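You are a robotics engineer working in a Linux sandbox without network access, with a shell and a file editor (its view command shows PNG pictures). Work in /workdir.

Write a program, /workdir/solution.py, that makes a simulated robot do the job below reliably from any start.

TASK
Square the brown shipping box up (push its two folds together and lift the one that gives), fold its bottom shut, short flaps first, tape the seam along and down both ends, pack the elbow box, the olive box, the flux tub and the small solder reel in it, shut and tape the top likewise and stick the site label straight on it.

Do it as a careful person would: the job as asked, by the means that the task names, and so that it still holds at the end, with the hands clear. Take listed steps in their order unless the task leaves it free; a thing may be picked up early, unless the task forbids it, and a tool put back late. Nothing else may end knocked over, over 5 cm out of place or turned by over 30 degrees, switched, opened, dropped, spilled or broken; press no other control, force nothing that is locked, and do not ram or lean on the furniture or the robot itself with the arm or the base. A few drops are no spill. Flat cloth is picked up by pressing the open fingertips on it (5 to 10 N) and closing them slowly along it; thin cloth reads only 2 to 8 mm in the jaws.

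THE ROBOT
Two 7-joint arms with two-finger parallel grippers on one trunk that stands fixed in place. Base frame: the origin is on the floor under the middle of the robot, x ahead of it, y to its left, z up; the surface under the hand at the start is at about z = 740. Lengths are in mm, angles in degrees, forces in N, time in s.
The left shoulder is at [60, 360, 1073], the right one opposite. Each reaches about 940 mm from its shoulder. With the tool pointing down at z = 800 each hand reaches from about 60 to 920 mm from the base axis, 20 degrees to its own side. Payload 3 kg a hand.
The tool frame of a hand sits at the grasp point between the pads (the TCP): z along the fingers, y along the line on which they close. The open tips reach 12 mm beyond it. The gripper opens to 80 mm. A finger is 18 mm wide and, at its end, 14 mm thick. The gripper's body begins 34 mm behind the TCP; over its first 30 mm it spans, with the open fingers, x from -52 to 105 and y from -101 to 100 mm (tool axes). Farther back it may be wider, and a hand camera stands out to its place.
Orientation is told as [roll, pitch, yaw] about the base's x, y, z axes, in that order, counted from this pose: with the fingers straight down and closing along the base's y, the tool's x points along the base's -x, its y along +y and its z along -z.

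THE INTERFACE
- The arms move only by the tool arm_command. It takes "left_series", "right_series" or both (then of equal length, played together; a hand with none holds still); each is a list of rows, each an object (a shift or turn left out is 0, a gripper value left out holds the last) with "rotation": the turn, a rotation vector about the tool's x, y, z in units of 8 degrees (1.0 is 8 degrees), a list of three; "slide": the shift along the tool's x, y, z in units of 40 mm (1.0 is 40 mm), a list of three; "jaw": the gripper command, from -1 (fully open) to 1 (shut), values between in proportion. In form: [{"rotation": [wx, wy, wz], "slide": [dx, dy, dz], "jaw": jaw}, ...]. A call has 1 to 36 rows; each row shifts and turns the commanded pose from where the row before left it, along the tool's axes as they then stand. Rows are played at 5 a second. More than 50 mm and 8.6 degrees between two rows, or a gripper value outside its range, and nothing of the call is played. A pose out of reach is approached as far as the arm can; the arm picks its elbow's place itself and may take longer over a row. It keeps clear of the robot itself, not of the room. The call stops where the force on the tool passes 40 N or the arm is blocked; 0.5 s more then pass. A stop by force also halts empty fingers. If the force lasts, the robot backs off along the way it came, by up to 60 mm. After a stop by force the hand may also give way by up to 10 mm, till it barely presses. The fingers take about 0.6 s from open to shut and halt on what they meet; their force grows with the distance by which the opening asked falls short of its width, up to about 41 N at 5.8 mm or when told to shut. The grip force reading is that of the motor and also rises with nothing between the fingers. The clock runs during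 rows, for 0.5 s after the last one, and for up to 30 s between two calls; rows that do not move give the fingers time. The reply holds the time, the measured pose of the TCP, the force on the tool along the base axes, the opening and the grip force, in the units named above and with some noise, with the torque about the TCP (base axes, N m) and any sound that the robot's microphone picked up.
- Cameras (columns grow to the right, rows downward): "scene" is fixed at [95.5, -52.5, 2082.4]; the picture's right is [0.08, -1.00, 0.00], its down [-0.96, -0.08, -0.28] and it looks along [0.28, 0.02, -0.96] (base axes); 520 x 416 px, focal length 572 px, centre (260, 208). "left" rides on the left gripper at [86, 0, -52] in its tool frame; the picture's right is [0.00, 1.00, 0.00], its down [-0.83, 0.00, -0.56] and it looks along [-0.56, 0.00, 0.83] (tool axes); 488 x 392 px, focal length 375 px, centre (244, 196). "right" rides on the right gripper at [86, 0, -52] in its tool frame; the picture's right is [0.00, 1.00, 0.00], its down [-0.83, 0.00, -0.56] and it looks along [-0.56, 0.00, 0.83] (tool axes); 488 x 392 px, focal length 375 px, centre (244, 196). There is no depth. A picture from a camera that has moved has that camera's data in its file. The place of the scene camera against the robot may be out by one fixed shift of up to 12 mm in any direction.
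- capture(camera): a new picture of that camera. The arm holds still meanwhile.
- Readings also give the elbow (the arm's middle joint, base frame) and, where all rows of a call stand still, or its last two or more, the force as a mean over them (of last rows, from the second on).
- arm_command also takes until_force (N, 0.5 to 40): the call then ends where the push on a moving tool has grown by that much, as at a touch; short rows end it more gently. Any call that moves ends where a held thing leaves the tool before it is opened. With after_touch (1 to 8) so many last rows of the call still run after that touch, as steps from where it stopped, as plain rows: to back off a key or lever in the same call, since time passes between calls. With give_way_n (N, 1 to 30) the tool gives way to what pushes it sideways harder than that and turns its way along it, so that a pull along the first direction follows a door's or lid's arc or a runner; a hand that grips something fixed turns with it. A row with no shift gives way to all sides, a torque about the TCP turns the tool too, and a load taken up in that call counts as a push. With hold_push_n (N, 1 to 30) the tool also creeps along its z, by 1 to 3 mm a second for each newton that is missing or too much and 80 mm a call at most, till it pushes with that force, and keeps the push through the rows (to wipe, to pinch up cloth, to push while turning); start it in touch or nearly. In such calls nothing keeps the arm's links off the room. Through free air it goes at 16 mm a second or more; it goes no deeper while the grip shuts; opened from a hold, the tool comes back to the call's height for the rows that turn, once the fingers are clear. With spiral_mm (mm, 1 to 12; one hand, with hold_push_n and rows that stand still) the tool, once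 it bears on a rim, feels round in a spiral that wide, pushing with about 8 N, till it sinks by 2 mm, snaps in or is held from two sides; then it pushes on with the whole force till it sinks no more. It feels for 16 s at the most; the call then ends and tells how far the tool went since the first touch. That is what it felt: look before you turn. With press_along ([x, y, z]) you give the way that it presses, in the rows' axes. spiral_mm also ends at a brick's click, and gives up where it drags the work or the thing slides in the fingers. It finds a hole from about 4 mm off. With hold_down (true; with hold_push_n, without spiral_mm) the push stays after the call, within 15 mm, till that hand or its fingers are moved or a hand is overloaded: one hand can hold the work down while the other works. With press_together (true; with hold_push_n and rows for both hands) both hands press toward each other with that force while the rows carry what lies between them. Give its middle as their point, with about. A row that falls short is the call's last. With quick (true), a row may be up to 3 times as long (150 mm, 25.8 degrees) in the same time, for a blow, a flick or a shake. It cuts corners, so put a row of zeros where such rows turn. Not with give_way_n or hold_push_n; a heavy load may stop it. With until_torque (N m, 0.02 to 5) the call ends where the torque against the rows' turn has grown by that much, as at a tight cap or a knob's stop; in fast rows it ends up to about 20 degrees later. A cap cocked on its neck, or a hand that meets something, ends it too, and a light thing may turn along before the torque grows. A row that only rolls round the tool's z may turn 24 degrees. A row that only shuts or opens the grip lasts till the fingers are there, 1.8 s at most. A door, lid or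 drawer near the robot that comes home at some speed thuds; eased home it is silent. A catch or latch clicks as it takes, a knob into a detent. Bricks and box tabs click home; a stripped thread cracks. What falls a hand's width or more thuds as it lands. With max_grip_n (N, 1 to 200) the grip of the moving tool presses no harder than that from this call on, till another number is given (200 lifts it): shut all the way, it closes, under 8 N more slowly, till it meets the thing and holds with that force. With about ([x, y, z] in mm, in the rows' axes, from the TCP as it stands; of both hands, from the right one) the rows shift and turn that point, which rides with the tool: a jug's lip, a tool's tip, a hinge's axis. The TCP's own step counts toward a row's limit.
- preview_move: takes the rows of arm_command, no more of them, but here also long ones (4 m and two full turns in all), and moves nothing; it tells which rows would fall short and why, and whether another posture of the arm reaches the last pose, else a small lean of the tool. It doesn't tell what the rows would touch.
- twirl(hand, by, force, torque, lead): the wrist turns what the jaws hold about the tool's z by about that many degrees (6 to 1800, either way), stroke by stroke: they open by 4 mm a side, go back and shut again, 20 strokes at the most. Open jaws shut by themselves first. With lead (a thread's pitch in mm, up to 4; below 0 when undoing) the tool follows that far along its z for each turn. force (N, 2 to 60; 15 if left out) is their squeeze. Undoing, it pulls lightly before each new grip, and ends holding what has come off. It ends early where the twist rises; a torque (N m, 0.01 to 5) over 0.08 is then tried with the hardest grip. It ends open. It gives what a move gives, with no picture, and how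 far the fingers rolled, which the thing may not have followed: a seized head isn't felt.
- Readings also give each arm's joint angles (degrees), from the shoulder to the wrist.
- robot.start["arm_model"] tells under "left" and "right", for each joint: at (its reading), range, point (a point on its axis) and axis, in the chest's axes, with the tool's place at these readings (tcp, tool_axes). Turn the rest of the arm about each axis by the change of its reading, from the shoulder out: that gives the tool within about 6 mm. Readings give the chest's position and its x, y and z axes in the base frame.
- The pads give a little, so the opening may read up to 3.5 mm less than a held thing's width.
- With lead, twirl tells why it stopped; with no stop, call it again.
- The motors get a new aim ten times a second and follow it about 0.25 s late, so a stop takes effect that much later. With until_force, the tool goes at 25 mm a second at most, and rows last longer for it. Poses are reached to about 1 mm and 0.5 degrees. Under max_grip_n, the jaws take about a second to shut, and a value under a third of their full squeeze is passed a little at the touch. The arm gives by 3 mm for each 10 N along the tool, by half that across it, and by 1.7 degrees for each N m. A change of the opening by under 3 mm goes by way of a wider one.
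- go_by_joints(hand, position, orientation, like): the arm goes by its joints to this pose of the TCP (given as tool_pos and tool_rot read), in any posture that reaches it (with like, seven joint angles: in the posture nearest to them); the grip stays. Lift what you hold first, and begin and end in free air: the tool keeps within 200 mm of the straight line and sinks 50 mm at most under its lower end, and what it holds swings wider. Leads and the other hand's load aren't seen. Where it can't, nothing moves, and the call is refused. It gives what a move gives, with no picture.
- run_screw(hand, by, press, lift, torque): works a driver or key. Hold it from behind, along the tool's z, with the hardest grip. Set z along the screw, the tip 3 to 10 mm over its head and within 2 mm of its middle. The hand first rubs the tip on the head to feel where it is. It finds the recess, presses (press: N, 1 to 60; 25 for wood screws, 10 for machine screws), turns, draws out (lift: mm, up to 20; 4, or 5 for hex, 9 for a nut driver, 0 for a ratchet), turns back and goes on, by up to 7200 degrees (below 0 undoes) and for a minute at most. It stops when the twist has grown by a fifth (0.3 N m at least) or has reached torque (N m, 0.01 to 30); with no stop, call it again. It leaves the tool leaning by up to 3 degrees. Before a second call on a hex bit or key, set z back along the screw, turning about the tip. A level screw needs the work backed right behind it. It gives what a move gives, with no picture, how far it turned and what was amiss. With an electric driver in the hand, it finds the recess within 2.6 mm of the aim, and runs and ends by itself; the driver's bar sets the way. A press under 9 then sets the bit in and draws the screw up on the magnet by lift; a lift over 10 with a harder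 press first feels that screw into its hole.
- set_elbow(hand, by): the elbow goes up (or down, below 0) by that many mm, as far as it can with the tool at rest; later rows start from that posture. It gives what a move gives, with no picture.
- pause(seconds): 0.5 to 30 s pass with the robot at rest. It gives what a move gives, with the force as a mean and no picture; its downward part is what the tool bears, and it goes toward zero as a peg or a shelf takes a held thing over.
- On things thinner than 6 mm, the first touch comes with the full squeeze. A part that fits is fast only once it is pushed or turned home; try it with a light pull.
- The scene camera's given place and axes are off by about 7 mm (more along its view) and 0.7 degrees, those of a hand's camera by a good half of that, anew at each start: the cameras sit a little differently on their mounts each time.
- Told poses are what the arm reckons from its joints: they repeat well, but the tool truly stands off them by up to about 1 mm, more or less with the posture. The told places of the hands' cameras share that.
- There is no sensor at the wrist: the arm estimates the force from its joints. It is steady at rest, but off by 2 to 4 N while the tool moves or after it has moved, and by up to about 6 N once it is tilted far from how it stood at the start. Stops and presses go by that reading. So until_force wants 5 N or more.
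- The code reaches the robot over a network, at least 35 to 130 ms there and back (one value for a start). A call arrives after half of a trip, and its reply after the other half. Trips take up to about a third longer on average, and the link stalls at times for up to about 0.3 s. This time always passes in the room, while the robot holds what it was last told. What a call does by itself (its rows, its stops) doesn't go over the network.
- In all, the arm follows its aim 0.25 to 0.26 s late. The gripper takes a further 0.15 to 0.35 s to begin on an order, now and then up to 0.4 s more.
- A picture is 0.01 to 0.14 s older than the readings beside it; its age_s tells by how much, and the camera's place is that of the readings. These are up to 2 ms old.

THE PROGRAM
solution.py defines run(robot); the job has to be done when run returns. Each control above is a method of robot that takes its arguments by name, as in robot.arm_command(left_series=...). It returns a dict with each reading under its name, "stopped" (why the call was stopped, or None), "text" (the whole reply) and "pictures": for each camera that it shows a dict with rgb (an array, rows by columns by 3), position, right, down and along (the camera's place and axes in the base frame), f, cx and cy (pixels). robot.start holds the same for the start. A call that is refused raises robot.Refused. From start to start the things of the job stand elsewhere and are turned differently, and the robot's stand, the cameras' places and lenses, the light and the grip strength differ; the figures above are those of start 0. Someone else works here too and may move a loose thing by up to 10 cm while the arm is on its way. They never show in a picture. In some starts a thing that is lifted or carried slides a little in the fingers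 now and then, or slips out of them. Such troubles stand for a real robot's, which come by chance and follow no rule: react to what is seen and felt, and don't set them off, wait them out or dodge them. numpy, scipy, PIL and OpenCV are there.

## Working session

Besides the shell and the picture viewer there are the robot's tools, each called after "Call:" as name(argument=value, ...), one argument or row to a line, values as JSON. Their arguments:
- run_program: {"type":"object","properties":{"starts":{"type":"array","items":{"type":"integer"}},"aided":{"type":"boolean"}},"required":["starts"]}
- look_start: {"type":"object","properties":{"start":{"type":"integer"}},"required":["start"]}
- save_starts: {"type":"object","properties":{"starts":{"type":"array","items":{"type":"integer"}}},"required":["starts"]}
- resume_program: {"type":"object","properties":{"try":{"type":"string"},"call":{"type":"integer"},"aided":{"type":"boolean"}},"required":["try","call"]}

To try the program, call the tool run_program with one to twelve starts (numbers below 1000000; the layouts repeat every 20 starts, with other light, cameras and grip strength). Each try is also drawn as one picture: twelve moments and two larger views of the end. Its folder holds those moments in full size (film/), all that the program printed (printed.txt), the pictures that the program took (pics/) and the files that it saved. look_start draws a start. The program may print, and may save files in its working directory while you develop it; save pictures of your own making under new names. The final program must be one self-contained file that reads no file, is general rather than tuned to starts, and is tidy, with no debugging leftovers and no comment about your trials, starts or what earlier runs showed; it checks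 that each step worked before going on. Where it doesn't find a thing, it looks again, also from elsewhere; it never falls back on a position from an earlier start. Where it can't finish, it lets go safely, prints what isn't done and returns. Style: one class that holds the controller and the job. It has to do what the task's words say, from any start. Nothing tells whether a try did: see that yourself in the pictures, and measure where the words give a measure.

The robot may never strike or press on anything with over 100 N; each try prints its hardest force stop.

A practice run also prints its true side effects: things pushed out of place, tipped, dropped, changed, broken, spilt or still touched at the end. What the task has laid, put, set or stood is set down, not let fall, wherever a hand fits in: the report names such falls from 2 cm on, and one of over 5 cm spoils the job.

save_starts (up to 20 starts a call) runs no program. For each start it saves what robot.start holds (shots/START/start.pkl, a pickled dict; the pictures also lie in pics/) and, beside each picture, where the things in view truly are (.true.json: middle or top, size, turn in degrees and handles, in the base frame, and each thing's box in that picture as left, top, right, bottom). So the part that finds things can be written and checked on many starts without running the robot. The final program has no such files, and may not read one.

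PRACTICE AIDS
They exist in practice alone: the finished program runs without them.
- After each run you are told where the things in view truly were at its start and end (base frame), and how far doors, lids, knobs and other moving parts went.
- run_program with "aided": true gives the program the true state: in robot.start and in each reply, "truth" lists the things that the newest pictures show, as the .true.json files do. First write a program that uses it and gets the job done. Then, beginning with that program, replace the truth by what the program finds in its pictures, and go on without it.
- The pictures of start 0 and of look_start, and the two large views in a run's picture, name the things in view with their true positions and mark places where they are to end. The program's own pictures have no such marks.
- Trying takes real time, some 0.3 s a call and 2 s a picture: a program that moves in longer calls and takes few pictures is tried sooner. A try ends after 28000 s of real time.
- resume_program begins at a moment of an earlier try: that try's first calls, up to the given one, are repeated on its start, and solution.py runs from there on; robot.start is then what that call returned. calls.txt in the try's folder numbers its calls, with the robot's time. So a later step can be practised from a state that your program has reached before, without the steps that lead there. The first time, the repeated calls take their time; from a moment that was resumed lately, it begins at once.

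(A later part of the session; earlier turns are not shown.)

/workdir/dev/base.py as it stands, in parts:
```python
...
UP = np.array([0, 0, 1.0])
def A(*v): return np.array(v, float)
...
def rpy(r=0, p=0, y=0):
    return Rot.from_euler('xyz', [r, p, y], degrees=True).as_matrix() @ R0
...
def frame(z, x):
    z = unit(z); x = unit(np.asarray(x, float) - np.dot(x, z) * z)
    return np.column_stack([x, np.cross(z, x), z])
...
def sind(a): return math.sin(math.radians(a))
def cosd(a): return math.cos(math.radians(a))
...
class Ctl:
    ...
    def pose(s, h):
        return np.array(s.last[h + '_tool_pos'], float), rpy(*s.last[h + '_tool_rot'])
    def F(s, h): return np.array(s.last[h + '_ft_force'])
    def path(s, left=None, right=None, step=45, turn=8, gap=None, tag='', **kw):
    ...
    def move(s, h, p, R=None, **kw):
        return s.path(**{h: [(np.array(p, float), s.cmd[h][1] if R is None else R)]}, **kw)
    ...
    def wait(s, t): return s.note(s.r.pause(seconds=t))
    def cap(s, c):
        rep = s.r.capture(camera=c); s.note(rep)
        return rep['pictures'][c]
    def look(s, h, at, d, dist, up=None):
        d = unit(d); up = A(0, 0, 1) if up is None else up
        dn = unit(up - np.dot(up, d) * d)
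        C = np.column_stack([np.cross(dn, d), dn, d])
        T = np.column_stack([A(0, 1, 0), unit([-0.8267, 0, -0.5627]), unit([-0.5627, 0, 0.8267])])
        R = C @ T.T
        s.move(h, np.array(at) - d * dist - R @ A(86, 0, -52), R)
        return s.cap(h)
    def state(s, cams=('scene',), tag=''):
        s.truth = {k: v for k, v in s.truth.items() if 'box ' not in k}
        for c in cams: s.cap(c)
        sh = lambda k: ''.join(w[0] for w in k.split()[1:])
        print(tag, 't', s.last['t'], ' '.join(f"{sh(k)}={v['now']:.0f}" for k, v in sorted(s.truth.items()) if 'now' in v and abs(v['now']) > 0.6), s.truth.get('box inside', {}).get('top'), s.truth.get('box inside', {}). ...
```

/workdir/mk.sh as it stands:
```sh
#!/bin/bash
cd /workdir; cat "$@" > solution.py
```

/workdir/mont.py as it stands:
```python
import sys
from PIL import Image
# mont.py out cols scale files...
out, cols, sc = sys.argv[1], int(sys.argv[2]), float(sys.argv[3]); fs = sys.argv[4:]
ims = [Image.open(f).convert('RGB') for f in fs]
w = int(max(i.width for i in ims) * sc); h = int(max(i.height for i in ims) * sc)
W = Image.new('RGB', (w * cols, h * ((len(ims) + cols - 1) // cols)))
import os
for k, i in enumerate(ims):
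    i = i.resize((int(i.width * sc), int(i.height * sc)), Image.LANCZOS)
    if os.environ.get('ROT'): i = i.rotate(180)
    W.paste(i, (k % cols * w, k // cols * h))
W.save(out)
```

Call:
resume_program(
  try="runs/020_start9",
  call=208,
  aided=true,
)

```text
start 9: the program ran to its end; ended at 278 s after 27 calls; force stops 0; side effects: order gun is still touched; picture: runs/022_start9/film.png
truly, at the start (base frame, mm): brown shipping box middle [445.0, -85.0, 742.0], turned -90.0 degrees; elbow box middle [450.0, 225.0, 764.0], turned -90.0 degrees; brown shipping box inside top [400.0, -85.0, 828.0], turned -90.0 degrees; olive box middle [360.0, 128.0, 760.0], turned -90.0 degrees; flux tub middle [450.0, 125.0, 764.0], turned -90.0 degrees; small solder reel middle [360.0, 230.0, 759.0], turned -90.0 degrees; site label middle [589.0, 140.0, 815.0], turned -90.0 degrees; brown shipping box front top flap middle [539.0, -85.0, 742.0], turned to 0.0 degrees (shut 90.0, open 0.0); brown shipping box back top flap middle [539.0, -255.0, 752.0], turned to 0.0 degrees (shut 90.0, open 0.0); brown shipping box left top flap middle [535.0, -50.0, 749.0], turned to 0.0 degrees (shut 90.0, open 0.0); shipping box leaflet middle [815.0, -170.0, 873.0], turned -90.0 degrees; brown shipping box back wall middle [445.0, -255.0, 752.0], turned to 178.0 degrees (shut 90.0, open 0.0); brown shipping box left wall middle [445.0, -50.0, 749.0], turned to 2.0 degrees (shut 90.0, open 0.0); brown shipping box front bottom flap middle [351.0, -85.0, 742.0], turned to 0.0 degrees (shut 90.0, open 0.0); brown shipping box left bottom flap middle [355.0, -50.0, 749.0], turned to 0.0 degrees (shut 90.0, open 0.0); brown shipping box back bottom flap middle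 [351.0, -255.0, 752.0], turned to 0.0 degrees (shut 90.0, open 0.0)
truly, at the end (base frame, mm): brown shipping box middle [352.0, -128.0, 876.0], turned -84.0 degrees; elbow box middle [450.0, 225.0, 764.0], turned -90.0 degrees; olive box middle [361.0, 128.0, 760.0], turned -90.0 degrees; flux tub middle [454.0, 128.0, 764.0], turned -100.0 degrees; small solder reel middle [360.0, 230.0, 759.0], turned -90.0 degrees; site label middle [589.0, 140.0, 815.0], turned -90.0 degrees; brown shipping box left bottom flap middle [429.0, -41.0, 925.0], turned to 87.9 degrees (shut 90.0, open 0.0); brown shipping box back bottom flap middle [490.0, -114.0, 953.0], turned to 52.4 degrees (shut 90.0, open 0.0); brown shipping box front bottom flap middle [386.0, -124.0, 953.0], turned to 52.8 degrees (shut 90.0, open 0.0); red tape gun middle [603.0, -489.0, 927.0], turned -166.0 degrees; brown shipping box left wall middle [425.0, 2.0, 876.0], turned to 89.4 degrees (shut 90.0, open 0.0); brown shipping box right bottom flap middle [447.0, -197.0, 925.0], turned to 87.8 degrees (shut 90.0, open 0.0); brown shipping box back wall middle [524.0, -111.0, 876.0], turned to 90.6 degrees (shut 90.0, open 0.0); brown shipping box left top flap middle [425.0, 2.0, 787.0], turned to -0.0 degrees (shut 90.0, open 0.0); brown shipping box back top flap middle [524.0, -111.0, 783.0], turned to 0.2 degrees (shut 90.0, open 0.0); brown shipping box front top flap middle [352.0, -128.0, 783.0], turned to 1.0 degrees (shut 90.0, open 0.0)
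truly, parts that move: brown shipping box front top flap turns from 90 (shut) to 0 (open) degrees: 0 at the start, 0 to 1 on the way, 1 at the end; brown shipping box back top flap turns from 90 (shut) to 0 (open) degrees: 0 at the start, 0 to 0.2 on the way, 0.2 at the end; brown shipping box left top flap turns from 90 (shut) to 0 (open) degrees: 0 at the start, 0 to 0 on the way, -0 at the end; brown shipping box back wall turns from 90 (shut) to 0 (open) degrees: 178 at the start, 90.6 to 178 on the way, 90.6 at the end; brown shipping box left wall turns from 90 (shut) to 0 (open) degrees: 2 at the start, 2 to 89.4 on the way, 89.4 at the end; brown shipping box front bottom flap turns from 90 (shut) to 0 (open) degrees: 0 at the start, 0 to 52.8 on the way, 52.8 at the end; brown shipping box left bottom flap turns from 90 (shut) to 0 (open) degrees: 0 at the start, 0 to 87.9 on the way, 87.9 at the end; brown shipping box back bottom flap turns from 90 (shut) to 0 (open) degrees: 0 at the start, 0 to 52.4 on the way, 52.4 at the end
down r [ 337.3 -506.8  768.3] err [ 2.3 -0.3 -0.7] 0.2 F [ 0.9 -0.6 -0.1] gap 50.0 
[-23.1, 13.8, 2.3, 167.1, 26.6, -1.2, -47.5]
grip gun in tool [-127.7   17.7    0.1] [-33.7   0.7  -0.2] om 0 F [ 1.3 -0.9  1.3] gap 21.8 13.2 [0.27, 0.2, -0.33]
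20 gun in tool [-118.7   17.7   45.2] [-31.8   0.5  12.2] om 21 F [ 1.1 -0.3 -1.4] gap 21.8 14.6 [-0.15, 0.04, -0.18]
45 gun in tool [-86.4  18.2  92.4] [-22.4   1.   24.5] om 47 F [ 1.2 -1.1 -3.3] gap 21.8 14.8 [-0.04, 0.08, -0.3]
70 gun in tool [-39.1  17.3 121.7] [-9.4  0.4 33.5] om 71 F [ 0.5 -0.3 -4.7] gap 21.8 14.7 [-0.14, 0.38, -0.04]
air gun in tool [-32.3  17.3 124.4] [-7.8  0.4 34.2] om 75 F [ 0.7 -0.5 -4.3] gap 21.8 14.9 [-0.06, 0.25, -0.2]
light gun in tool [  4.5  16.9 133.6] [ 2.   0.8 40.7] om 92 F [ 1.3  0.1 -4.3] gap 22.2 4.7 [-0.21, 0.04, -0.31]
hard gun in tool [  4.7  16.6 134.3] [ 2.2  0.6 40.3] om 92 F [ 1.5 -0.3 -4. ] gap 21.8 43.4 [-0.02, 0.06, 0.02]
```

```bash
cd /workdir
tail -1 runs/022_start9/calls.txt; P=runs/022_start9/pics; python mont.py v/m1.png 3 1.2 $(ls $P/*right.png | sed -n '1p;5p;7p')
```

```text
235 277.8 s capture
```

View /workdir/v/m1.png

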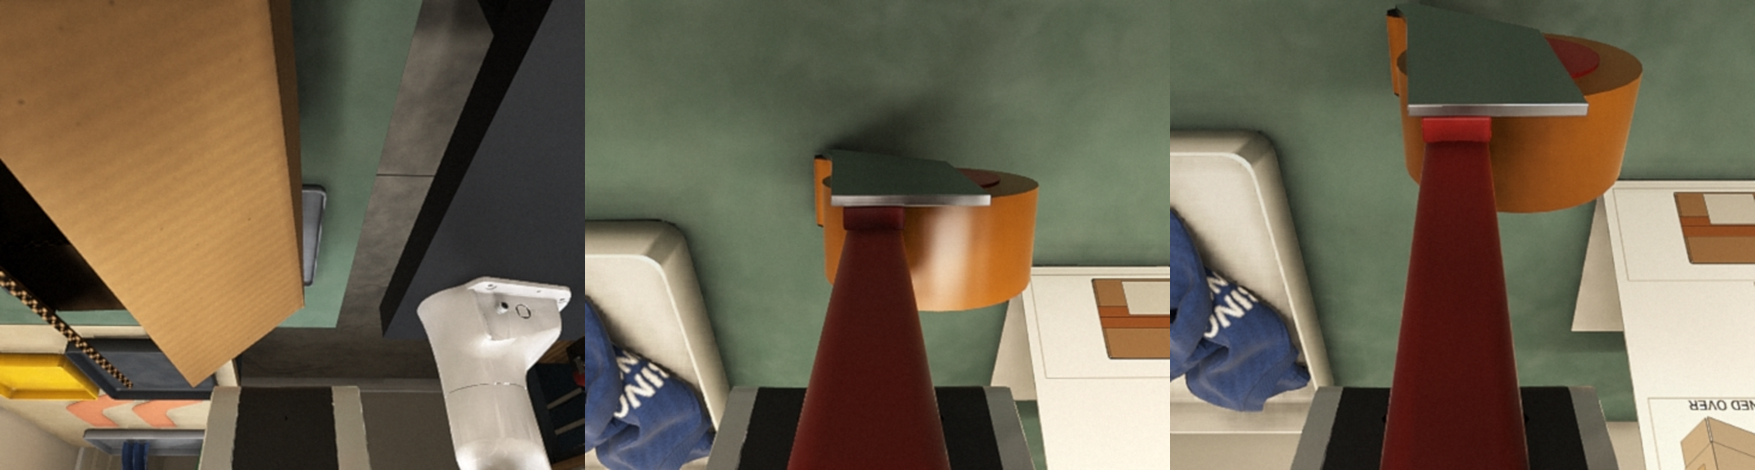

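```bash
cd /workdir; cat > dev/tp.py <<'E'
v = A(cosd(5.5), sind(5.5), 0); u = np.cross(v, UP); C = A(438, -119.5, 930.5); T = -u
om = 92; GT = np.column_stack([A(-cosd(om), 0, sind(om)), A(0, 1, 0), A(-sind(om), 0, -cosd(om))]); RO = A(4.7, 16.6, 134.3) + GT @ A(141, -50, 1)
def gp(s, h, gam):
    gx = -UP * cosd(gam) + T * sind(gam); gy = -T * cosd(gam) - UP * sind(gam)
    R = np.column_stack([gx, gy, np.cross(gx, gy)]) @ GT.T
    return C + T * s + UP * h - R @ RO, R
def hold(h, t=40, d=85):
    R = frame(u * sind(t) - UP * cosd(t), -u)
    return C - u * d + UP * h - R @ A(9, 0, 12), R
def roller(c):
    p, R = c.pose('right'); q = p + R @ RO - C
    return A(q @ T, q @ UP, q @ v)
E
cat > dev/e1.py <<'E'
def run(robot):
    c = Ctl(robot)
    def rep(tag): c.state(('scene', 'left', 'right'), tag=f'{tag} ro {roller(c)} {c.F("left")} {c.F("right")} {c.last["right_finger_gap"]} {c.truth.get("box", {}).get("centre")} {c.truth.get("box", {}).get("yaw")}')
    c.path(left=[hold(50), hold(20), hold(-5)], step=12)
    c.path(right=[(A(540, -450, 1200), rpy(0, 0, 90)), gp(-190, 0, 0), gp(-150, -40, 0)], tag='by'); print(c.last['right_joint angles']); rep('by')
    c.path(right=[gp(-125, -40, 0)], until_force=5); rep('touch')
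    s = roller(c)[0] + 6
    c.path(right=[gp(s, -40, 0)]); rep('press')
    c.path(right=[gp(s, -10, 0)], step=8); rep('up')
    c.path(right=[gp(-124 + (s + 124) * cosd(a), 7 * sind(a), -7 * a / 90) for a in range(0, 91, 15)]); rep('corner')
    c.path(right=[gp(-80, 8, -7)], step=10); rep('top')
    c.path(right=[gp(0, 8, -7)], step=10); rep('top')
E
./mk.sh dev/base.py dev/ik.py dev/tp.py dev/e1.py
```

```text
(no output)
```

Call:
resume_program(
  try="runs/022_start9",
  call=235,
  aided=true,
)

```text
start 9: the program ran to its end; ended at 297 s after 29 calls; force stops 0; side effects: order box back bottom is still touched; order box front bottom is still touched; order gun is still touched; picture: runs/023_start9/film.png
truly, at the start (base frame, mm): brown shipping box middle [445.0, -85.0, 742.0], turned -90.0 degrees; elbow box middle [450.0, 225.0, 764.0], turned -90.0 degrees; brown shipping box inside top [400.0, -85.0, 828.0], turned -90.0 degrees; olive box middle [360.0, 128.0, 760.0], turned -90.0 degrees; flux tub middle [450.0, 125.0, 764.0], turned -90.0 degrees; small solder reel middle [360.0, 230.0, 759.0], turned -90.0 degrees; site label middle [589.0, 140.0, 815.0], turned -90.0 degrees; brown shipping box front top flap middle [539.0, -85.0, 742.0], turned to 0.0 degrees (shut 90.0, open 0.0); brown shipping box back top flap middle [539.0, -255.0, 752.0], turned to 0.0 degrees (shut 90.0, open 0.0); brown shipping box left top flap middle [535.0, -50.0, 749.0], turned to 0.0 degrees (shut 90.0, open 0.0); shipping box leaflet middle [815.0, -170.0, 873.0], turned -90.0 degrees; brown shipping box back wall middle [445.0, -255.0, 752.0], turned to 178.0 degrees (shut 90.0, open 0.0); brown shipping box left wall middle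 [445.0, -50.0, 749.0], turned to 2.0 degrees (shut 90.0, open 0.0); brown shipping box front bottom flap middle [351.0, -85.0, 742.0], turned to 0.0 degrees (shut 90.0, open 0.0); brown shipping box left bottom flap middle [355.0, -50.0, 749.0], turned to 0.0 degrees (shut 90.0, open 0.0); brown shipping box back bottom flap middle [351.0, -255.0, 752.0], turned to 0.0 degrees (shut 90.0, open 0.0)
truly, at the end (base frame, mm): brown shipping box middle [352.0, -127.0, 876.0], turned -84.0 degrees; elbow box middle [450.0, 225.0, 764.0], turned -90.0 degrees; brown shipping box inside top [438.0, -118.0, 921.0], turned -84.0 degrees; olive box middle [361.0, 128.0, 760.0], turned -90.0 degrees; flux tub middle [454.0, 128.0, 764.0], turned -100.0 degrees; small solder reel middle [360.0, 230.0, 759.0], turned -90.0 degrees; site label middle [589.0, 140.0, 815.0], turned -90.0 degrees; brown shipping box left bottom flap middle [430.0, -41.0, 923.0], turned to 90.0 degrees (shut 90.0, open 0.0); brown shipping box left wall middle [425.0, 2.0, 876.0], turned to 89.5 degrees (shut 90.0, open 0.0); brown shipping box front bottom flap middle [395.0, -123.0, 927.0], turned to 90.3 degrees (shut 90.0, open 0.0); brown shipping box back bottom flap middle [482.0, -115.0, 927.0], turned to 90.3 degrees (shut 90.0, open 0.0); red tape gun middle [443.0, -154.0, 1087.0], turned -87.0 degrees; brown shipping box left top flap middle [425.0, 2.0, 786.0], turned to -0.0 degrees (shut 90.0, open 0.0); brown shipping box back top flap middle [524.0, -110.0, 783.0], turned to 0.5 degrees (shut 90.0, open 0.0); brown shipping box front top flap middle [352.0, -127.0, 783.0], turned to 0.8 degrees (shut 90.0, open 0.0); order tray middle [405.0, 180.0, 746.0], turned -90.0 degrees
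truly, parts that move: brown shipping box front top flap turns from 90 (shut) to 0 (open) degrees: 0 at the start, 0 to 1 on the way, 0.8 at the end; brown shipping box back top flap turns from 90 (shut) to 0 (open) degrees: 0 at the start, 0 to 0.5 on the way, 0.5 at the end; brown shipping box left top flap turns from 90 (shut) to 0 (open) degrees: 0 at the start, 0 to 0 on the way, -0 at the end; brown shipping box back wall turns from 90 (shut) to 0 (open) degrees: 178 at the start, 90.5 to 178 on the way, 90.5 at the end; brown shipping box left wall turns from 90 (shut) to 0 (open) degrees: 2 at the start, 2 to 89.5 on the way, 89.5 at the end; brown shipping box front bottom flap turns from 90 (shut) to 0 (open) degrees: 0 at the start, 0 to 90.3 on the way, 90.3 at the end; brown shipping box left bottom flap turns from 90 (shut) to 0 (open) degrees: 0 at the start, 0 to 90 on the way, 90 at the end; brown shipping box back bottom flap turns from 90 (shut) to 0 (open) degrees: 0 at the start, 0 to 90.3 on the way, 90.3 at the end
by r [ 455.9 -302.2 1167.2] err [-0.7 -0.2  1.3] 0.3 F [ 0.4  0.1 -3.4] gap 21.8 
[27.2, -28.6, -15.6, 131.5, -7.2, 78.6, -170.2]
by ro [-150.2  -38.7   -1.5] [-2.3 -3.8 13.3] [ 0.4  0.1 -3.4] 21.8 [352.0, -128.0, 876.0] -84.0 t 286.4 bbf=90 bw=90 fbf=90 ftf=1 lbf=90 lw=90 rbf=90 rw=90 None None tilt 90
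touch ro [-133.4  -39.7   -1.9] [-3.2 -1.8 14.3] [ 1.1 -4.7 -3.4] 21.8 [352.0, -127.0, 877.0] -84.0 t 288.2 bbf=90 fbf=90 ftf=1 lbf=90 lw=90 rbf=90 rw=90 [438.0, -118.0, 921.0] -84.0 tilt 90
press ro [-133.3  -40.3   -1.8] [-3.6 -2.4 13.6] [ 1.1 -3.5 -4.1] 21.8 [352.0, -127.0, 877.0] -84.0 t 289.1 bbf=90 fbf=90 ftf=1 lbf=90 lw=90 rbf=90 [438.0, -118.0, 921.0] -84.0 tilt 90
up ro [-133.2   -9.8   -1.9] [-3.8 -1.7 13.1] [ 1.4 -2.8 -4.6] 21.8 [352.0, -127.0, 877.0] -84.0 t 290.7 bbf=90 fbf=90 ftf=1 lbf=90 lw=90 rbf=90 [438.0, -118.0, 921.0] -84.0 tilt 90
corner ro [-123.6    8.    -1.3] [-3.6 -1.7 13.8] [ 0.9 -0.9 -3.8] 21.8 [352.0, -127.0, 876.0] -84.0 t 292.9 bbf=90 fbf=90 ftf=1 lbf=90 lw=90 rbf=90 [438.0, -118.0, 921.0] -84.0 tilt 90
   >> heard: rip
top ro [-81.4  10.1  -0.8] [-2.6 -3.  11.8] [ 1.  -1.7  2.4] 21.8 [352.0, -127.0, 876.0] -84.0 t 294.6 bbf=90 fbf=90 ftf=1 lbf=90 lw=90 rbf=90 [438.0, -118.0, 921.0] -84.0 tilt 90
   >> heard: rip, rip
top ro [-2.8  9.9 -0.1] [-2.5 -2.7 12.3] [ 2.8 -2.   2.7] 21.8 [352.0, -127.0, 876.0] -84.0 t 297.2 bbf=90 fbf=90 ftf=1 lbf=90 lw=90 rbf=90 [438.0, -118.0, 921.0] -84.0 tilt 90
```

```bash
cd /workdir; P=runs/023_start9/pics; tail -1 runs/023_start9/calls.txt; ROT=1 python mont.py v/m1.png 4 1 $(ls $P/*left.png | tail -5 | sed 3d) $(ls $P/*right.png | tail -5 | sed 3d)
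```

```text
264 297.4 s capture
```

View /workdir/v/m1.png

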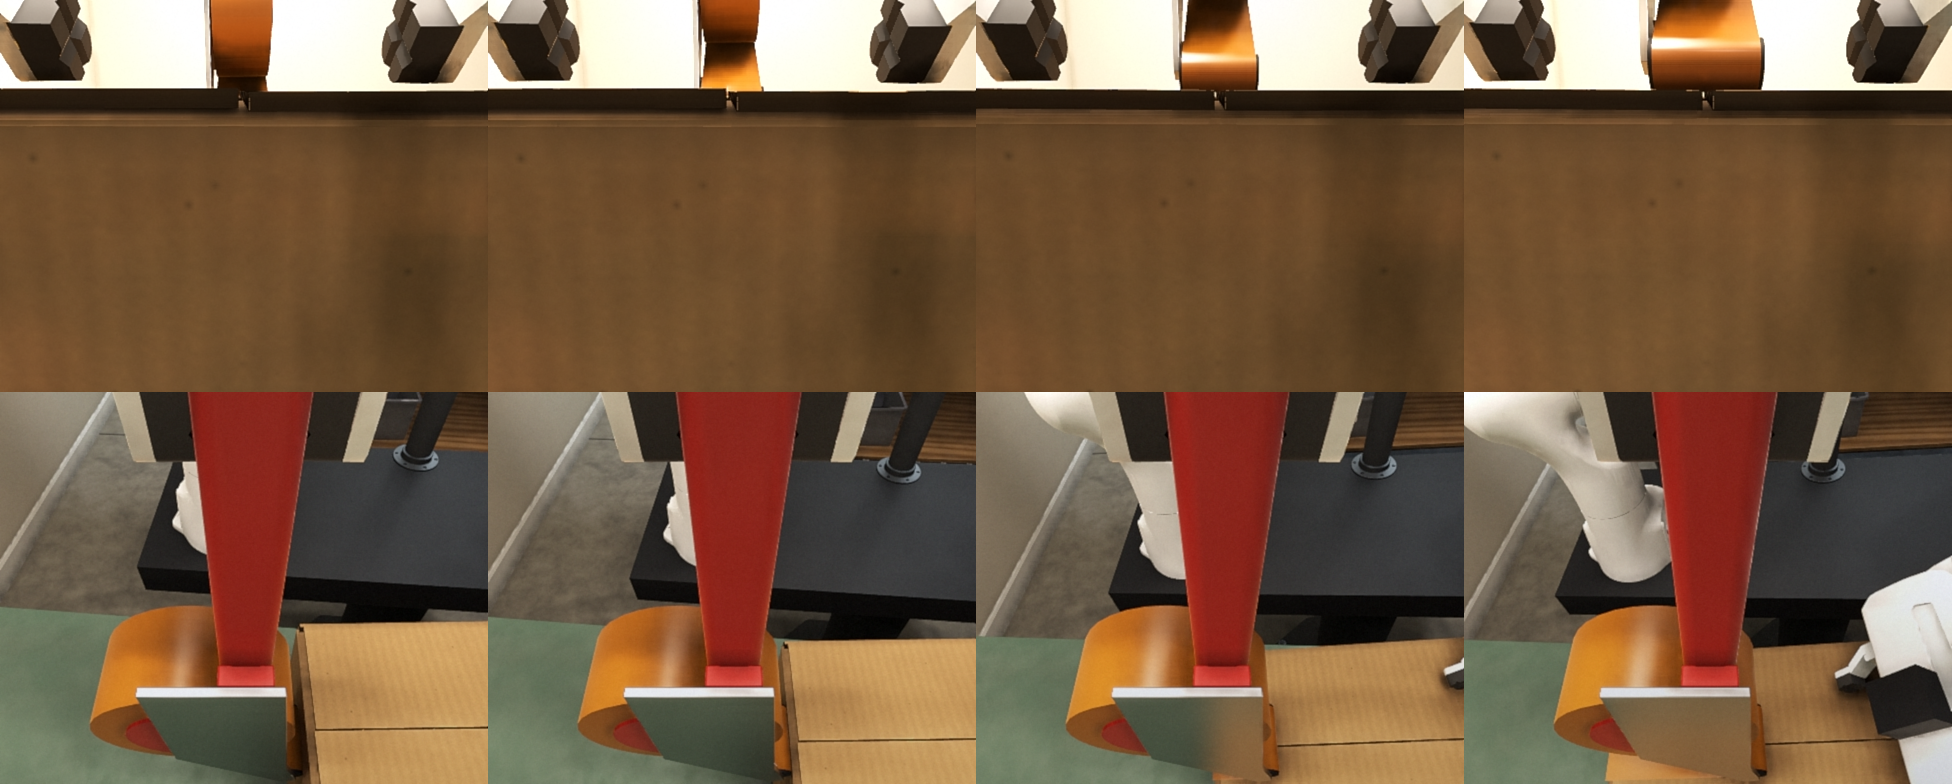

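```bash
cd /workdir
cat > dev/e1.py <<'E'
def run(robot):
    c = Ctl(robot)
    c.cmd['right'] = gp(-2.8, 8, -7); c.cmd['left'] = hold(-5)
    def rep(tag): c.state(('left', 'right'), tag=f'{tag} ro {roller(c)} {c.F("right")} {c.last["right_finger_gap"]} {c.truth.get("box", {}).get("centre")}')
    c.path(left=[hold(40), hold(80, d=250)], step=20); rep('free')
    c.look('left', C + T * 150 - UP * 20, [-0.75, -0.6, -0.25], 300); rep('look')
    c.path(right=[gp(110, 8, -7)], step=10); rep('end')
    c.path(right=[gp(130, 11, -7), gp(160, 12.6, -7)], step=10); rep('out')
    for a in (0, 20, 40, 55, 70):
        c.path(right=[gp(122 + 78 * cosd(a) + 12.6 * sind(a), -78 * sind(a) + 12.6 * cosd(a), -7)], step=8); rep(a)
E
./mk.sh dev/base.py dev/ik.py dev/tp.py dev/e1.py
```

```text
(no output)
```

Call:
resume_program(
  try="runs/023_start9",
  call=264,
  aided=true,
)

```text
start 9: the program ran to its end; ended at 316 s after 28 calls; force stops 0; side effects: order gun is still touched; picture: runs/024_start9/film.png
truly, at the start (base frame, mm): brown shipping box middle [445.0, -85.0, 742.0], turned -90.0 degrees; elbow box middle [450.0, 225.0, 764.0], turned -90.0 degrees; brown shipping box inside top [400.0, -85.0, 828.0], turned -90.0 degrees; olive box middle [360.0, 128.0, 760.0], turned -90.0 degrees; flux tub middle [450.0, 125.0, 764.0], turned -90.0 degrees; small solder reel middle [360.0, 230.0, 759.0], turned -90.0 degrees; site label middle [589.0, 140.0, 815.0], turned -90.0 degrees; brown shipping box front top flap middle [539.0, -85.0, 742.0], turned to 0.0 degrees (shut 90.0, open 0.0); brown shipping box back top flap middle [539.0, -255.0, 752.0], turned to 0.0 degrees (shut 90.0, open 0.0); brown shipping box left top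 flap middle [535.0, -50.0, 749.0], turned to 0.0 degrees (shut 90.0, open 0.0); shipping box leaflet middle [815.0, -170.0, 873.0], turned -90.0 degrees; brown shipping box back wall middle [445.0, -255.0, 752.0], turned to 178.0 degrees (shut 90.0, open 0.0); brown shipping box left wall middle [445.0, -50.0, 749.0], turned to 2.0 degrees (shut 90.0, open 0.0); brown shipping box front bottom flap middle [351.0, -85.0, 742.0], turned to 0.0 degrees (shut 90.0, open 0.0); brown shipping box left bottom flap middle [355.0, -50.0, 749.0], turned to 0.0 degrees (shut 90.0, open 0.0); brown shipping box back bottom flap middle [351.0, -255.0, 752.0], turned to 0.0 degrees (shut 90.0, open 0.0)
truly, at the end (base frame, mm): brown shipping box middle [355.0, -160.0, 876.0], turned -84.0 degrees; elbow box middle [450.0, 225.0, 764.0], turned -90.0 degrees; brown shipping box inside top [441.0, -151.0, 921.0], turned -84.0 degrees; olive box middle [361.0, 128.0, 760.0], turned -90.0 degrees; flux tub middle [454.0, 128.0, 764.0], turned -100.0 degrees; small solder reel middle [360.0, 230.0, 759.0], turned -90.0 degrees; red tape gun middle [426.0, 10.0, 1008.0], turned -89.0 degrees; label feeder middle [615.0, 140.0, 777.0], turned -90.0 degrees; brown shipping box left bottom flap middle [432.0, -73.0, 923.0], turned to 90.0 degrees (shut 90.0, open 0.0); brown shipping box left wall middle [428.0, -30.0, 876.0], turned to 89.5 degrees (shut 90.0, open 0.0); brown shipping box front bottom flap middle [398.0, -156.0, 927.0], turned to 90.2 degrees (shut 90.0, open 0.0); brown shipping box back bottom flap middle [485.0, -148.0, 927.0], turned to 90.3 degrees (shut 90.0, open 0.0); order tray middle [405.0, 180.0, 746.0], turned -90.0 degrees; brown shipping box left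 top flap middle [428.0, -30.0, 787.0], turned to -0.0 degrees (shut 90.0, open 0.0); brown shipping box back wall middle [528.0, -143.0, 876.0], turned to 90.5 degrees (shut 90.0, open 0.0); brown shipping box back top flap middle [527.0, -143.0, 783.0], turned to 0.5 degrees (shut 90.0, open 0.0)
truly, parts that move: brown shipping box front top flap turns from 90 (shut) to 0 (open) degrees: 0 at the start, 0 to 0 on the way, 0 at the end; brown shipping box back top flap turns from 90 (shut) to 0 (open) degrees: 0 at the start, 0 to 0.5 on the way, 0.5 at the end; brown shipping box left top flap turns from 90 (shut) to 0 (open) degrees: 0 at the start, 0 to 0 on the way, -0 at the end; brown shipping box back wall turns from 90 (shut) to 0 (open) degrees: 178 at the start, 90.5 to 178 on the way, 90.5 at the end; brown shipping box left wall turns from 90 (shut) to 0 (open) degrees: 2 at the start, 2 to 89.5 on the way, 89.5 at the end; brown shipping box front bottom flap turns from 90 (shut) to 0 (open) degrees: 0 at the start, 0 to 90.3 on the way, 90.2 at the end; brown shipping box left bottom flap turns from 90 (shut) to 0 (open) degrees: 0 at the start, 0 to 90 on the way, 90 at the end; brown shipping box back bottom flap turns from 90 (shut) to 0 (open) degrees: 0 at the start, 0 to 90.3 on the way, 90.3 at the end
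free ro [-1.2  9.9  0.1] [ 1.6 -0.6  3.5] 21.8 [352.0, -127.0, 876.0] t 300.4 bbf=90 bw=90 fbf=90 lbf=90 lw=90 [438.0, -118.0, 921.0] -84.0 tilt 90
look ro [-1.2  9.9  0. ] [ 0.8 -0.9  2.3] 21.8 [352.0, -127.0, 876.0] t 302.7 bbf=90 bw=90 fbf=90 lbf=90 lw=90 [438.0, -118.0, 921.0] -84.0 tilt 90
   >> heard: rip, rip
end ro [110.7   9.9  -0.2] [ 1.3 -1.6  3.5] 21.8 [352.0, -127.0, 876.0] t 305.8 bbf=90 bw=90 fbf=90 lbf=90 lw=90 [438.0, -118.0, 921.0] -84.0 tilt 90
out ro [162.2  13.3  -0.1] [ 0.9 -1.3 -3.8] 21.8 [352.0, -127.0, 876.0] t 307.9 bbf=90 bw=90 fbf=90 lbf=90 lw=90 [438.0, -118.0, 921.0] -84.0 tilt 90
0 ro [202.1  13.   -0.3] [ 0.6 -1.3 -4.3] 21.8 [352.0, -127.0, 876.0] t 309.8 bbf=90 bw=90 fbf=90 lbf=90 lw=90 [438.0, -118.0, 921.0] -84.0 tilt 90
20 ro [201.9 -13.6  -0.6] [ 0.7  0.8 -3.4] 21.8 [352.0, -127.0, 876.0] t 311.3 bbf=90 bw=90 fbf=90 lbf=90 lw=90 [438.0, -118.0, 921.0] -84.0 tilt 90
40 ro [192.5 -39.8  -0.2] [ 0.7  0.4 -3.4] 21.8 [352.0, -127.0, 876.0] t 312.8 bbf=90 bw=90 fbf=90 lbf=90 lw=90 [438.0, -118.0, 921.0] -84.0 tilt 90
55 ro [179.  -55.6  -1.4] [ 0.8  0.4 -4.1] 21.8 [352.0, -127.0, 876.0] t 314.1 bbf=90 bw=90 fbf=90 lbf=90 lw=90 [438.0, -118.0, 921.0] -84.0 tilt 90
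   >> heard: snap
70 ro [163.4 -68.8  -1.3] [ 0.9  1.2 -4. ] 21.8 [355.0, -160.0, 876.0] t 315.4 bbf=90 bw=90 fbf=90 lbf=90 lw=90 [441.0, -151.0, 921.0] -84.0 tilt 90
```

```bash
cd /workdir; P=runs/024_start9/pics; tail -1 runs/024_start9/calls.txt; ROT=1 python mont.py v/m1.png 4 1 $(ls $P/*left.png | tail -8)
```

```text
292 315.5 s capture
```

View /workdir/v/m1.png

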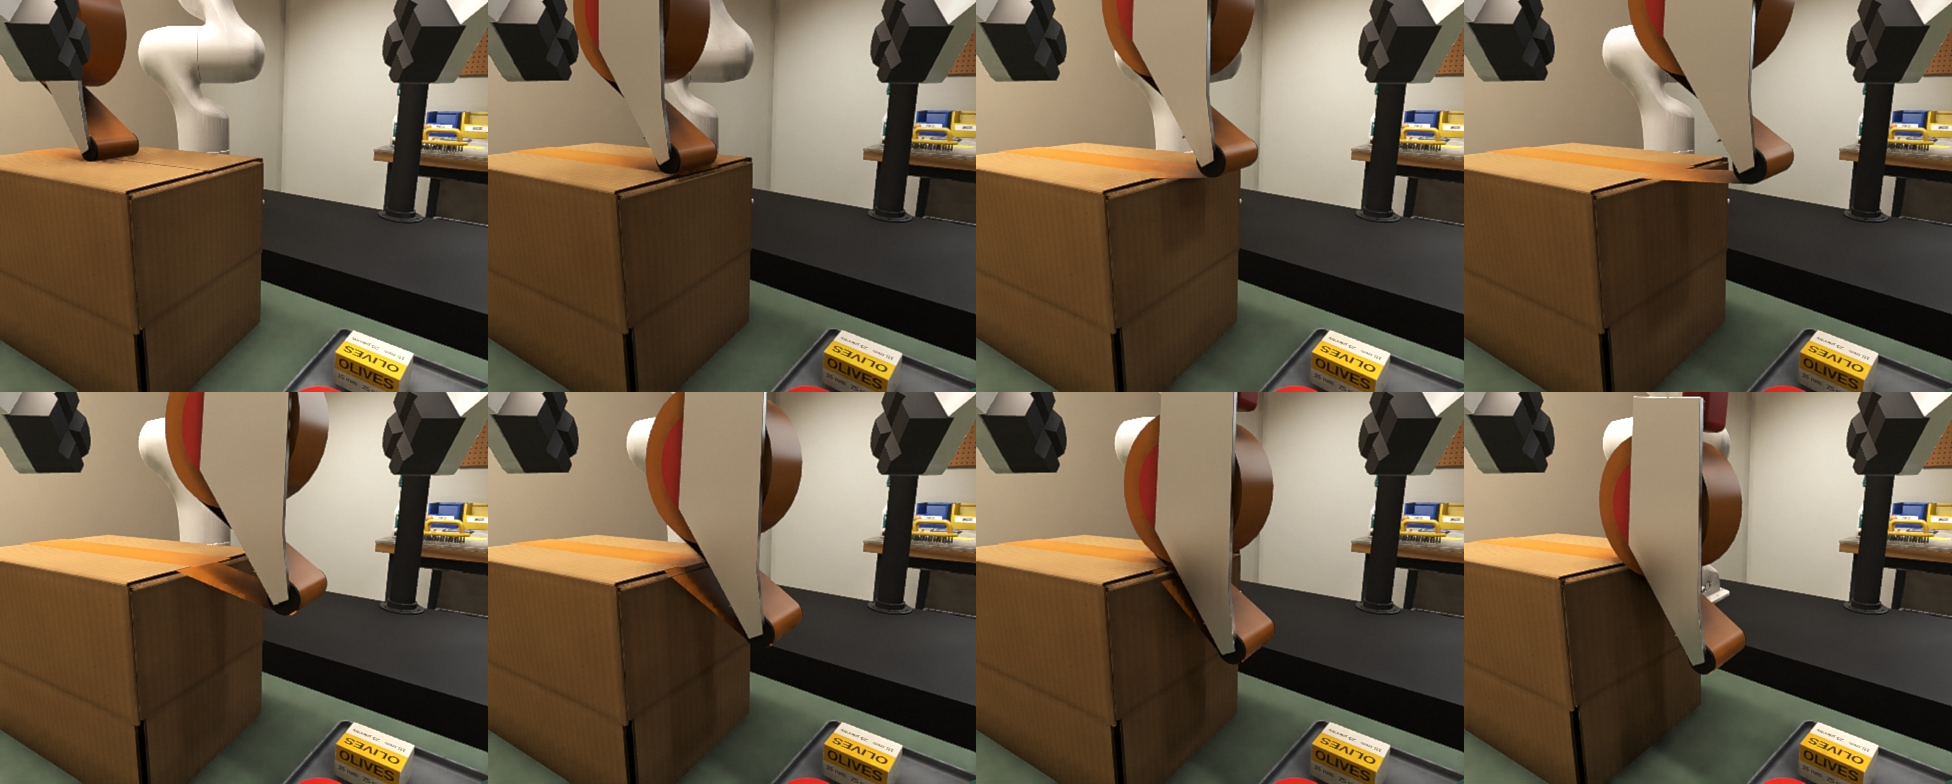

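```bash
cd /workdir
cat > dev/e1.py <<'E'
def run(robot):
    c = Ctl(robot)
    C2 = A(441, -152, 930)
    c.path(right=[gp(200, -60, -7), gp(200, 80, -7), (A(650, -480, 1250), rpy(0, 0, 150))], step=25)
    c.look('left', C2 + T * 124 - UP * 20, [-0.5, -0.8, -0.3], 220)
    c.look('left', C2 + T * 124 - UP * 20, [-0.95, -0.25, -0.2], 220)
    c.move('left', A(480, 50, 1150), rpy(0, 0, 0))
    c.look('left', C2, [0, -0.3, -1], 330, up=A(1, 0, 0))
    c.look('left', C2 - T * 124 - UP * 20, [0.1, 0.5, -1], 220, up=A(0, 1, 0))
    c.cap('scene'); print([k for k in c.truth])
E
./mk.sh dev/base.py dev/ik.py dev/tp.py dev/e1.py
```

```text
(no output)
```

Call:
resume_program(
  try="runs/024_start9",
  call=292,
  aided=true,
)

```text
start 9: the program ran to its end; ended at 336 s after 11 calls; force stops 0; side effects: order gun is still touched; picture: runs/025_start9/film.png
truly, at the start (base frame, mm): brown shipping box middle [445.0, -85.0, 742.0], turned -90.0 degrees; elbow box middle [450.0, 225.0, 764.0], turned -90.0 degrees; brown shipping box inside top [400.0, -85.0, 828.0], turned -90.0 degrees; olive box middle [360.0, 128.0, 760.0], turned -90.0 degrees; flux tub middle [450.0, 125.0, 764.0], turned -90.0 degrees; small solder reel middle [360.0, 230.0, 759.0], turned -90.0 degrees; site label middle [589.0, 140.0, 815.0], turned -90.0 degrees; brown shipping box front top flap middle [539.0, -85.0, 742.0], turned to 0.0 degrees (shut 90.0, open 0.0); brown shipping box back top flap middle [539.0, -255.0, 752.0], turned to 0.0 degrees (shut 90.0, open 0.0); brown shipping box left top flap middle [535.0, -50.0, 749.0], turned to 0.0 degrees (shut 90.0, open 0.0); shipping box leaflet middle [815.0, -170.0, 873.0], turned -90.0 degrees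; brown shipping box back wall middle [445.0, -255.0, 752.0], turned to 178.0 degrees (shut 90.0, open 0.0); brown shipping box left wall middle [445.0, -50.0, 749.0], turned to 2.0 degrees (shut 90.0, open 0.0); brown shipping box front bottom flap middle [351.0, -85.0, 742.0], turned to 0.0 degrees (shut 90.0, open 0.0); brown shipping box left bottom flap middle [355.0, -50.0, 749.0], turned to 0.0 degrees (shut 90.0, open 0.0); brown shipping box back bottom flap middle [351.0, -255.0, 752.0], turned to 0.0 degrees (shut 90.0, open 0.0)
truly, at the end (base frame, mm): brown shipping box middle [355.0, -160.0, 876.0], turned -84.0 degrees; elbow box middle [450.0, 225.0, 764.0], turned -90.0 degrees; brown shipping box inside top [441.0, -151.0, 921.0], turned -84.0 degrees; olive box middle [361.0, 128.0, 760.0], turned -90.0 degrees; flux tub middle [454.0, 128.0, 764.0], turned -100.0 degrees; small solder reel middle [360.0, 230.0, 759.0], turned -90.0 degrees; site label middle [589.0, 140.0, 815.0], turned -90.0 degrees; brown shipping box right bottom flap middle [450.0, -230.0, 923.0], turned to 90.0 degrees (shut 90.0, open 0.0); red tape gun middle [644.0, -498.0, 1118.0], turned -32.0 degrees; brown shipping box right wall middle [454.0, -273.0, 876.0], turned to 89.5 degrees (shut 90.0, open 0.0); brown shipping box front bottom flap middle [398.0, -156.0, 927.0], turned to 90.2 degrees (shut 90.0, open 0.0); brown shipping box back bottom flap middle [485.0, -148.0, 927.0], turned to 90.3 degrees (shut 90.0, open 0.0); brown shipping box back wall middle [528.0, -143.0, 876.0], turned to 90.5 degrees (shut 90.0, open 0.0); brown shipping box left bottom flap middle [432.0, -73.0, 923.0], turned to 90.0 degrees (shut 90.0, open 0.0); brown shipping box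 right top flap middle [454.0, -273.0, 787.0], turned to -0.0 degrees (shut 90.0, open 0.0); brown shipping box front top flap middle [355.0, -160.0, 783.0], turned to 0.8 degrees (shut 90.0, open 0.0)
truly, parts that move: brown shipping box front top flap turns from 90 (shut) to 0 (open) degrees: 0 at the start, 0 to 0.8 on the way, 0.8 at the end; brown shipping box back top flap turns from 90 (shut) to 0 (open) degrees: 0 at the start, 0 to 0.5 on the way, 0.5 at the end; brown shipping box left top flap turns from 90 (shut) to 0 (open) degrees: 0 at the start, 0 to 0 on the way, -0 at the end; brown shipping box back wall turns from 90 (shut) to 0 (open) degrees: 178 at the start, 90.5 to 178 on the way, 90.5 at the end; brown shipping box left wall turns from 90 (shut) to 0 (open) degrees: 2 at the start, 2 to 89.5 on the way, 89.5 at the end; brown shipping box front bottom flap turns from 90 (shut) to 0 (open) degrees: 0 at the start, 0 to 90.3 on the way, 90.2 at the end; brown shipping box left bottom flap turns from 90 (shut) to 0 (open) degrees: 0 at the start, 0 to 90 on the way, 90 at the end; brown shipping box back bottom flap turns from 90 (shut) to 0 (open) degrees: 0 at the start, 0 to 90.3 on the way, 90.3 at the end
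 l [ 437.6 -291.3 1044. ] err [-2.   4.   0.9] 1.9 F [ 0.5  0.4 -0.1] gap 79.9 
['box', 'elbow box', 'box inside', 'olive box', 'flux tub', 'small solder reel', 'site label', 'red tape gun', 'label feeder', 'box left bottom flap', 'box left wall', 'box front bottom flap', 'box back bottom flap', 'order tray', 'box left top flap', 'box back top flap', 'box back wall', 'box front top flap', 'box right bottom flap', 'box right wall', 'box right top flap']
```

```bash
cd /workdir; P=runs/025_start9/pics; tail -1 runs/025_start9/calls.txt; ROT=1 python mont.py v/m1.png 4 1 $(ls $P/*left.png | tail -4)
```

```text
303 335.9 s capture
```

View /workdir/v/m1.png

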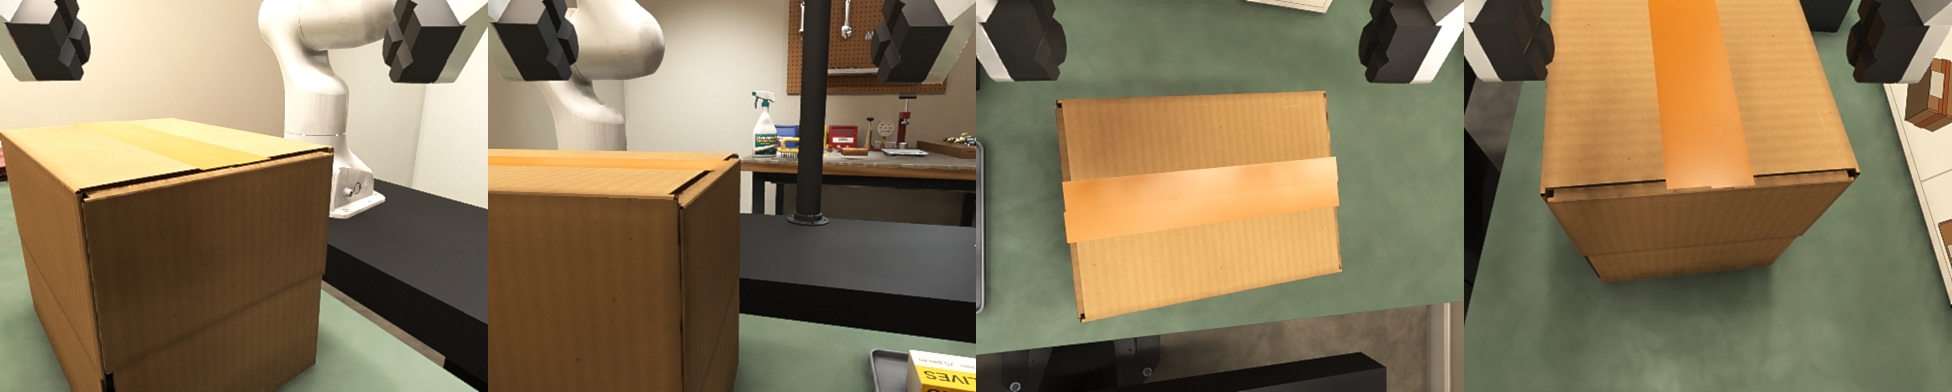

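```bash
cd /workdir
cat > dev/tp.py <<'E'
v = A(cosd(5.5), sind(5.5), 0); u = np.cross(v, UP); C = A(438, -119.5, 930.5); T = u
om = 92; GT = np.column_stack([A(-cosd(om), 0, sind(om)), A(0, 1, 0), A(-sind(om), 0, -cosd(om))]); RO = A(4.7, 16.6, 134.3) + GT @ A(141, -50, 1)
def gp(s, h, gam):
    gx = -UP * cosd(gam) + T * sind(gam); gy = -T * cosd(gam) - UP * sind(gam)
    R = np.column_stack([gx, gy, np.cross(gx, gy)]) @ GT.T
    return C + T * s + UP * h - R @ RO, R
def hold(h, d=55, t=40, az=45, back=0):
    w = u * cosd(az) + v * sind(az)
    R = frame(w * sind(t) - UP * cosd(t), UP)
    return C + u * d + UP * h - w * back - R @ A(-9, 0, 12), R
def roller(c):
    p, R = c.pose('right'); q = p + R @ RO - C
    return A(q @ T, q @ UP, q @ v)
E
cat > dev/e1.py <<'E'
def run(robot):
    c = Ctl(robot)
    def rep(tag): c.state(('left', 'right'), tag=f'{tag} ro {roller(c)} {c.F("left")} {c.F("right")} {c.last["right_finger_gap"]} {c.truth.get("box", {}).get("centre")} {c.truth.get("box", {}).get("yaw")}')
    c.path(left=[hold(150, d=-200)])
    c.path(right=[(A(560, -400, 1320), rpy(0, 0, 0)), gp(-190, 90, 5), gp(-155, -45, 5)], tag='by'); print(c.last['right_joint angles'])
E
cat > dev/e1.py <<'E'
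def run(robot):
    c = Ctl(robot)
    def rep(tag): c.state(('left', 'right'), tag=f'{tag} ro {roller(c)} {c.F("left")} {c.F("right")} {c.last["right_finger_gap"]} {c.truth.get("box", {}).get("centre")} {c.truth.get("box", {}).get("yaw")}')
    c.path(left=[hold(110), hold(55)]); c.path(left=[hold(20), hold(-7)], step=12, tag='hold'); print(c.last['left_joint angles'], c.last['left_elbow']); rep('hold')
    up = lambda P, dv, dz: (P[0] + v * dv + UP * dz, P[1])
    c.path(right=[up(gp(180, 30, 0), 190, 0), up(gp(-175, 30, 5), 190, 0), gp(-175, 0, 5), gp(-155, -45, 5)], tag='by'); print(c.last['right_joint angles'], c.last['right_elbow']); rep('by')
    c.path(right=[gp(-125, -45, 5)], until_force=5); rep('touch')
    for s in (-122, -118):
        c.path(right=[gp(s, -45, 5)]); c.wait(.5); rep(s)
    c.path(right=[gp(s, -25, 5)], step=8); rep('up')
    c.path(right=[gp(s, -5, 5)], step=8); rep('up')
    c.path(right=[gp(-118, 6, 2), gp(-105, 7, -3)], step=5); rep('corner')
    c.path(left=[hold(50), hold(100, back=200)], step=20); rep('free')
    c.path(right=[gp(0, 7, -7)], step=10); rep('top')
    c.look('left', C - T * 124 - UP * 20, [0.4, -0.8, -0.45], 240)
E
./mk.sh dev/base.py dev/ik.py dev/tp.py dev/e1.py
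```

```text
(no output)
```

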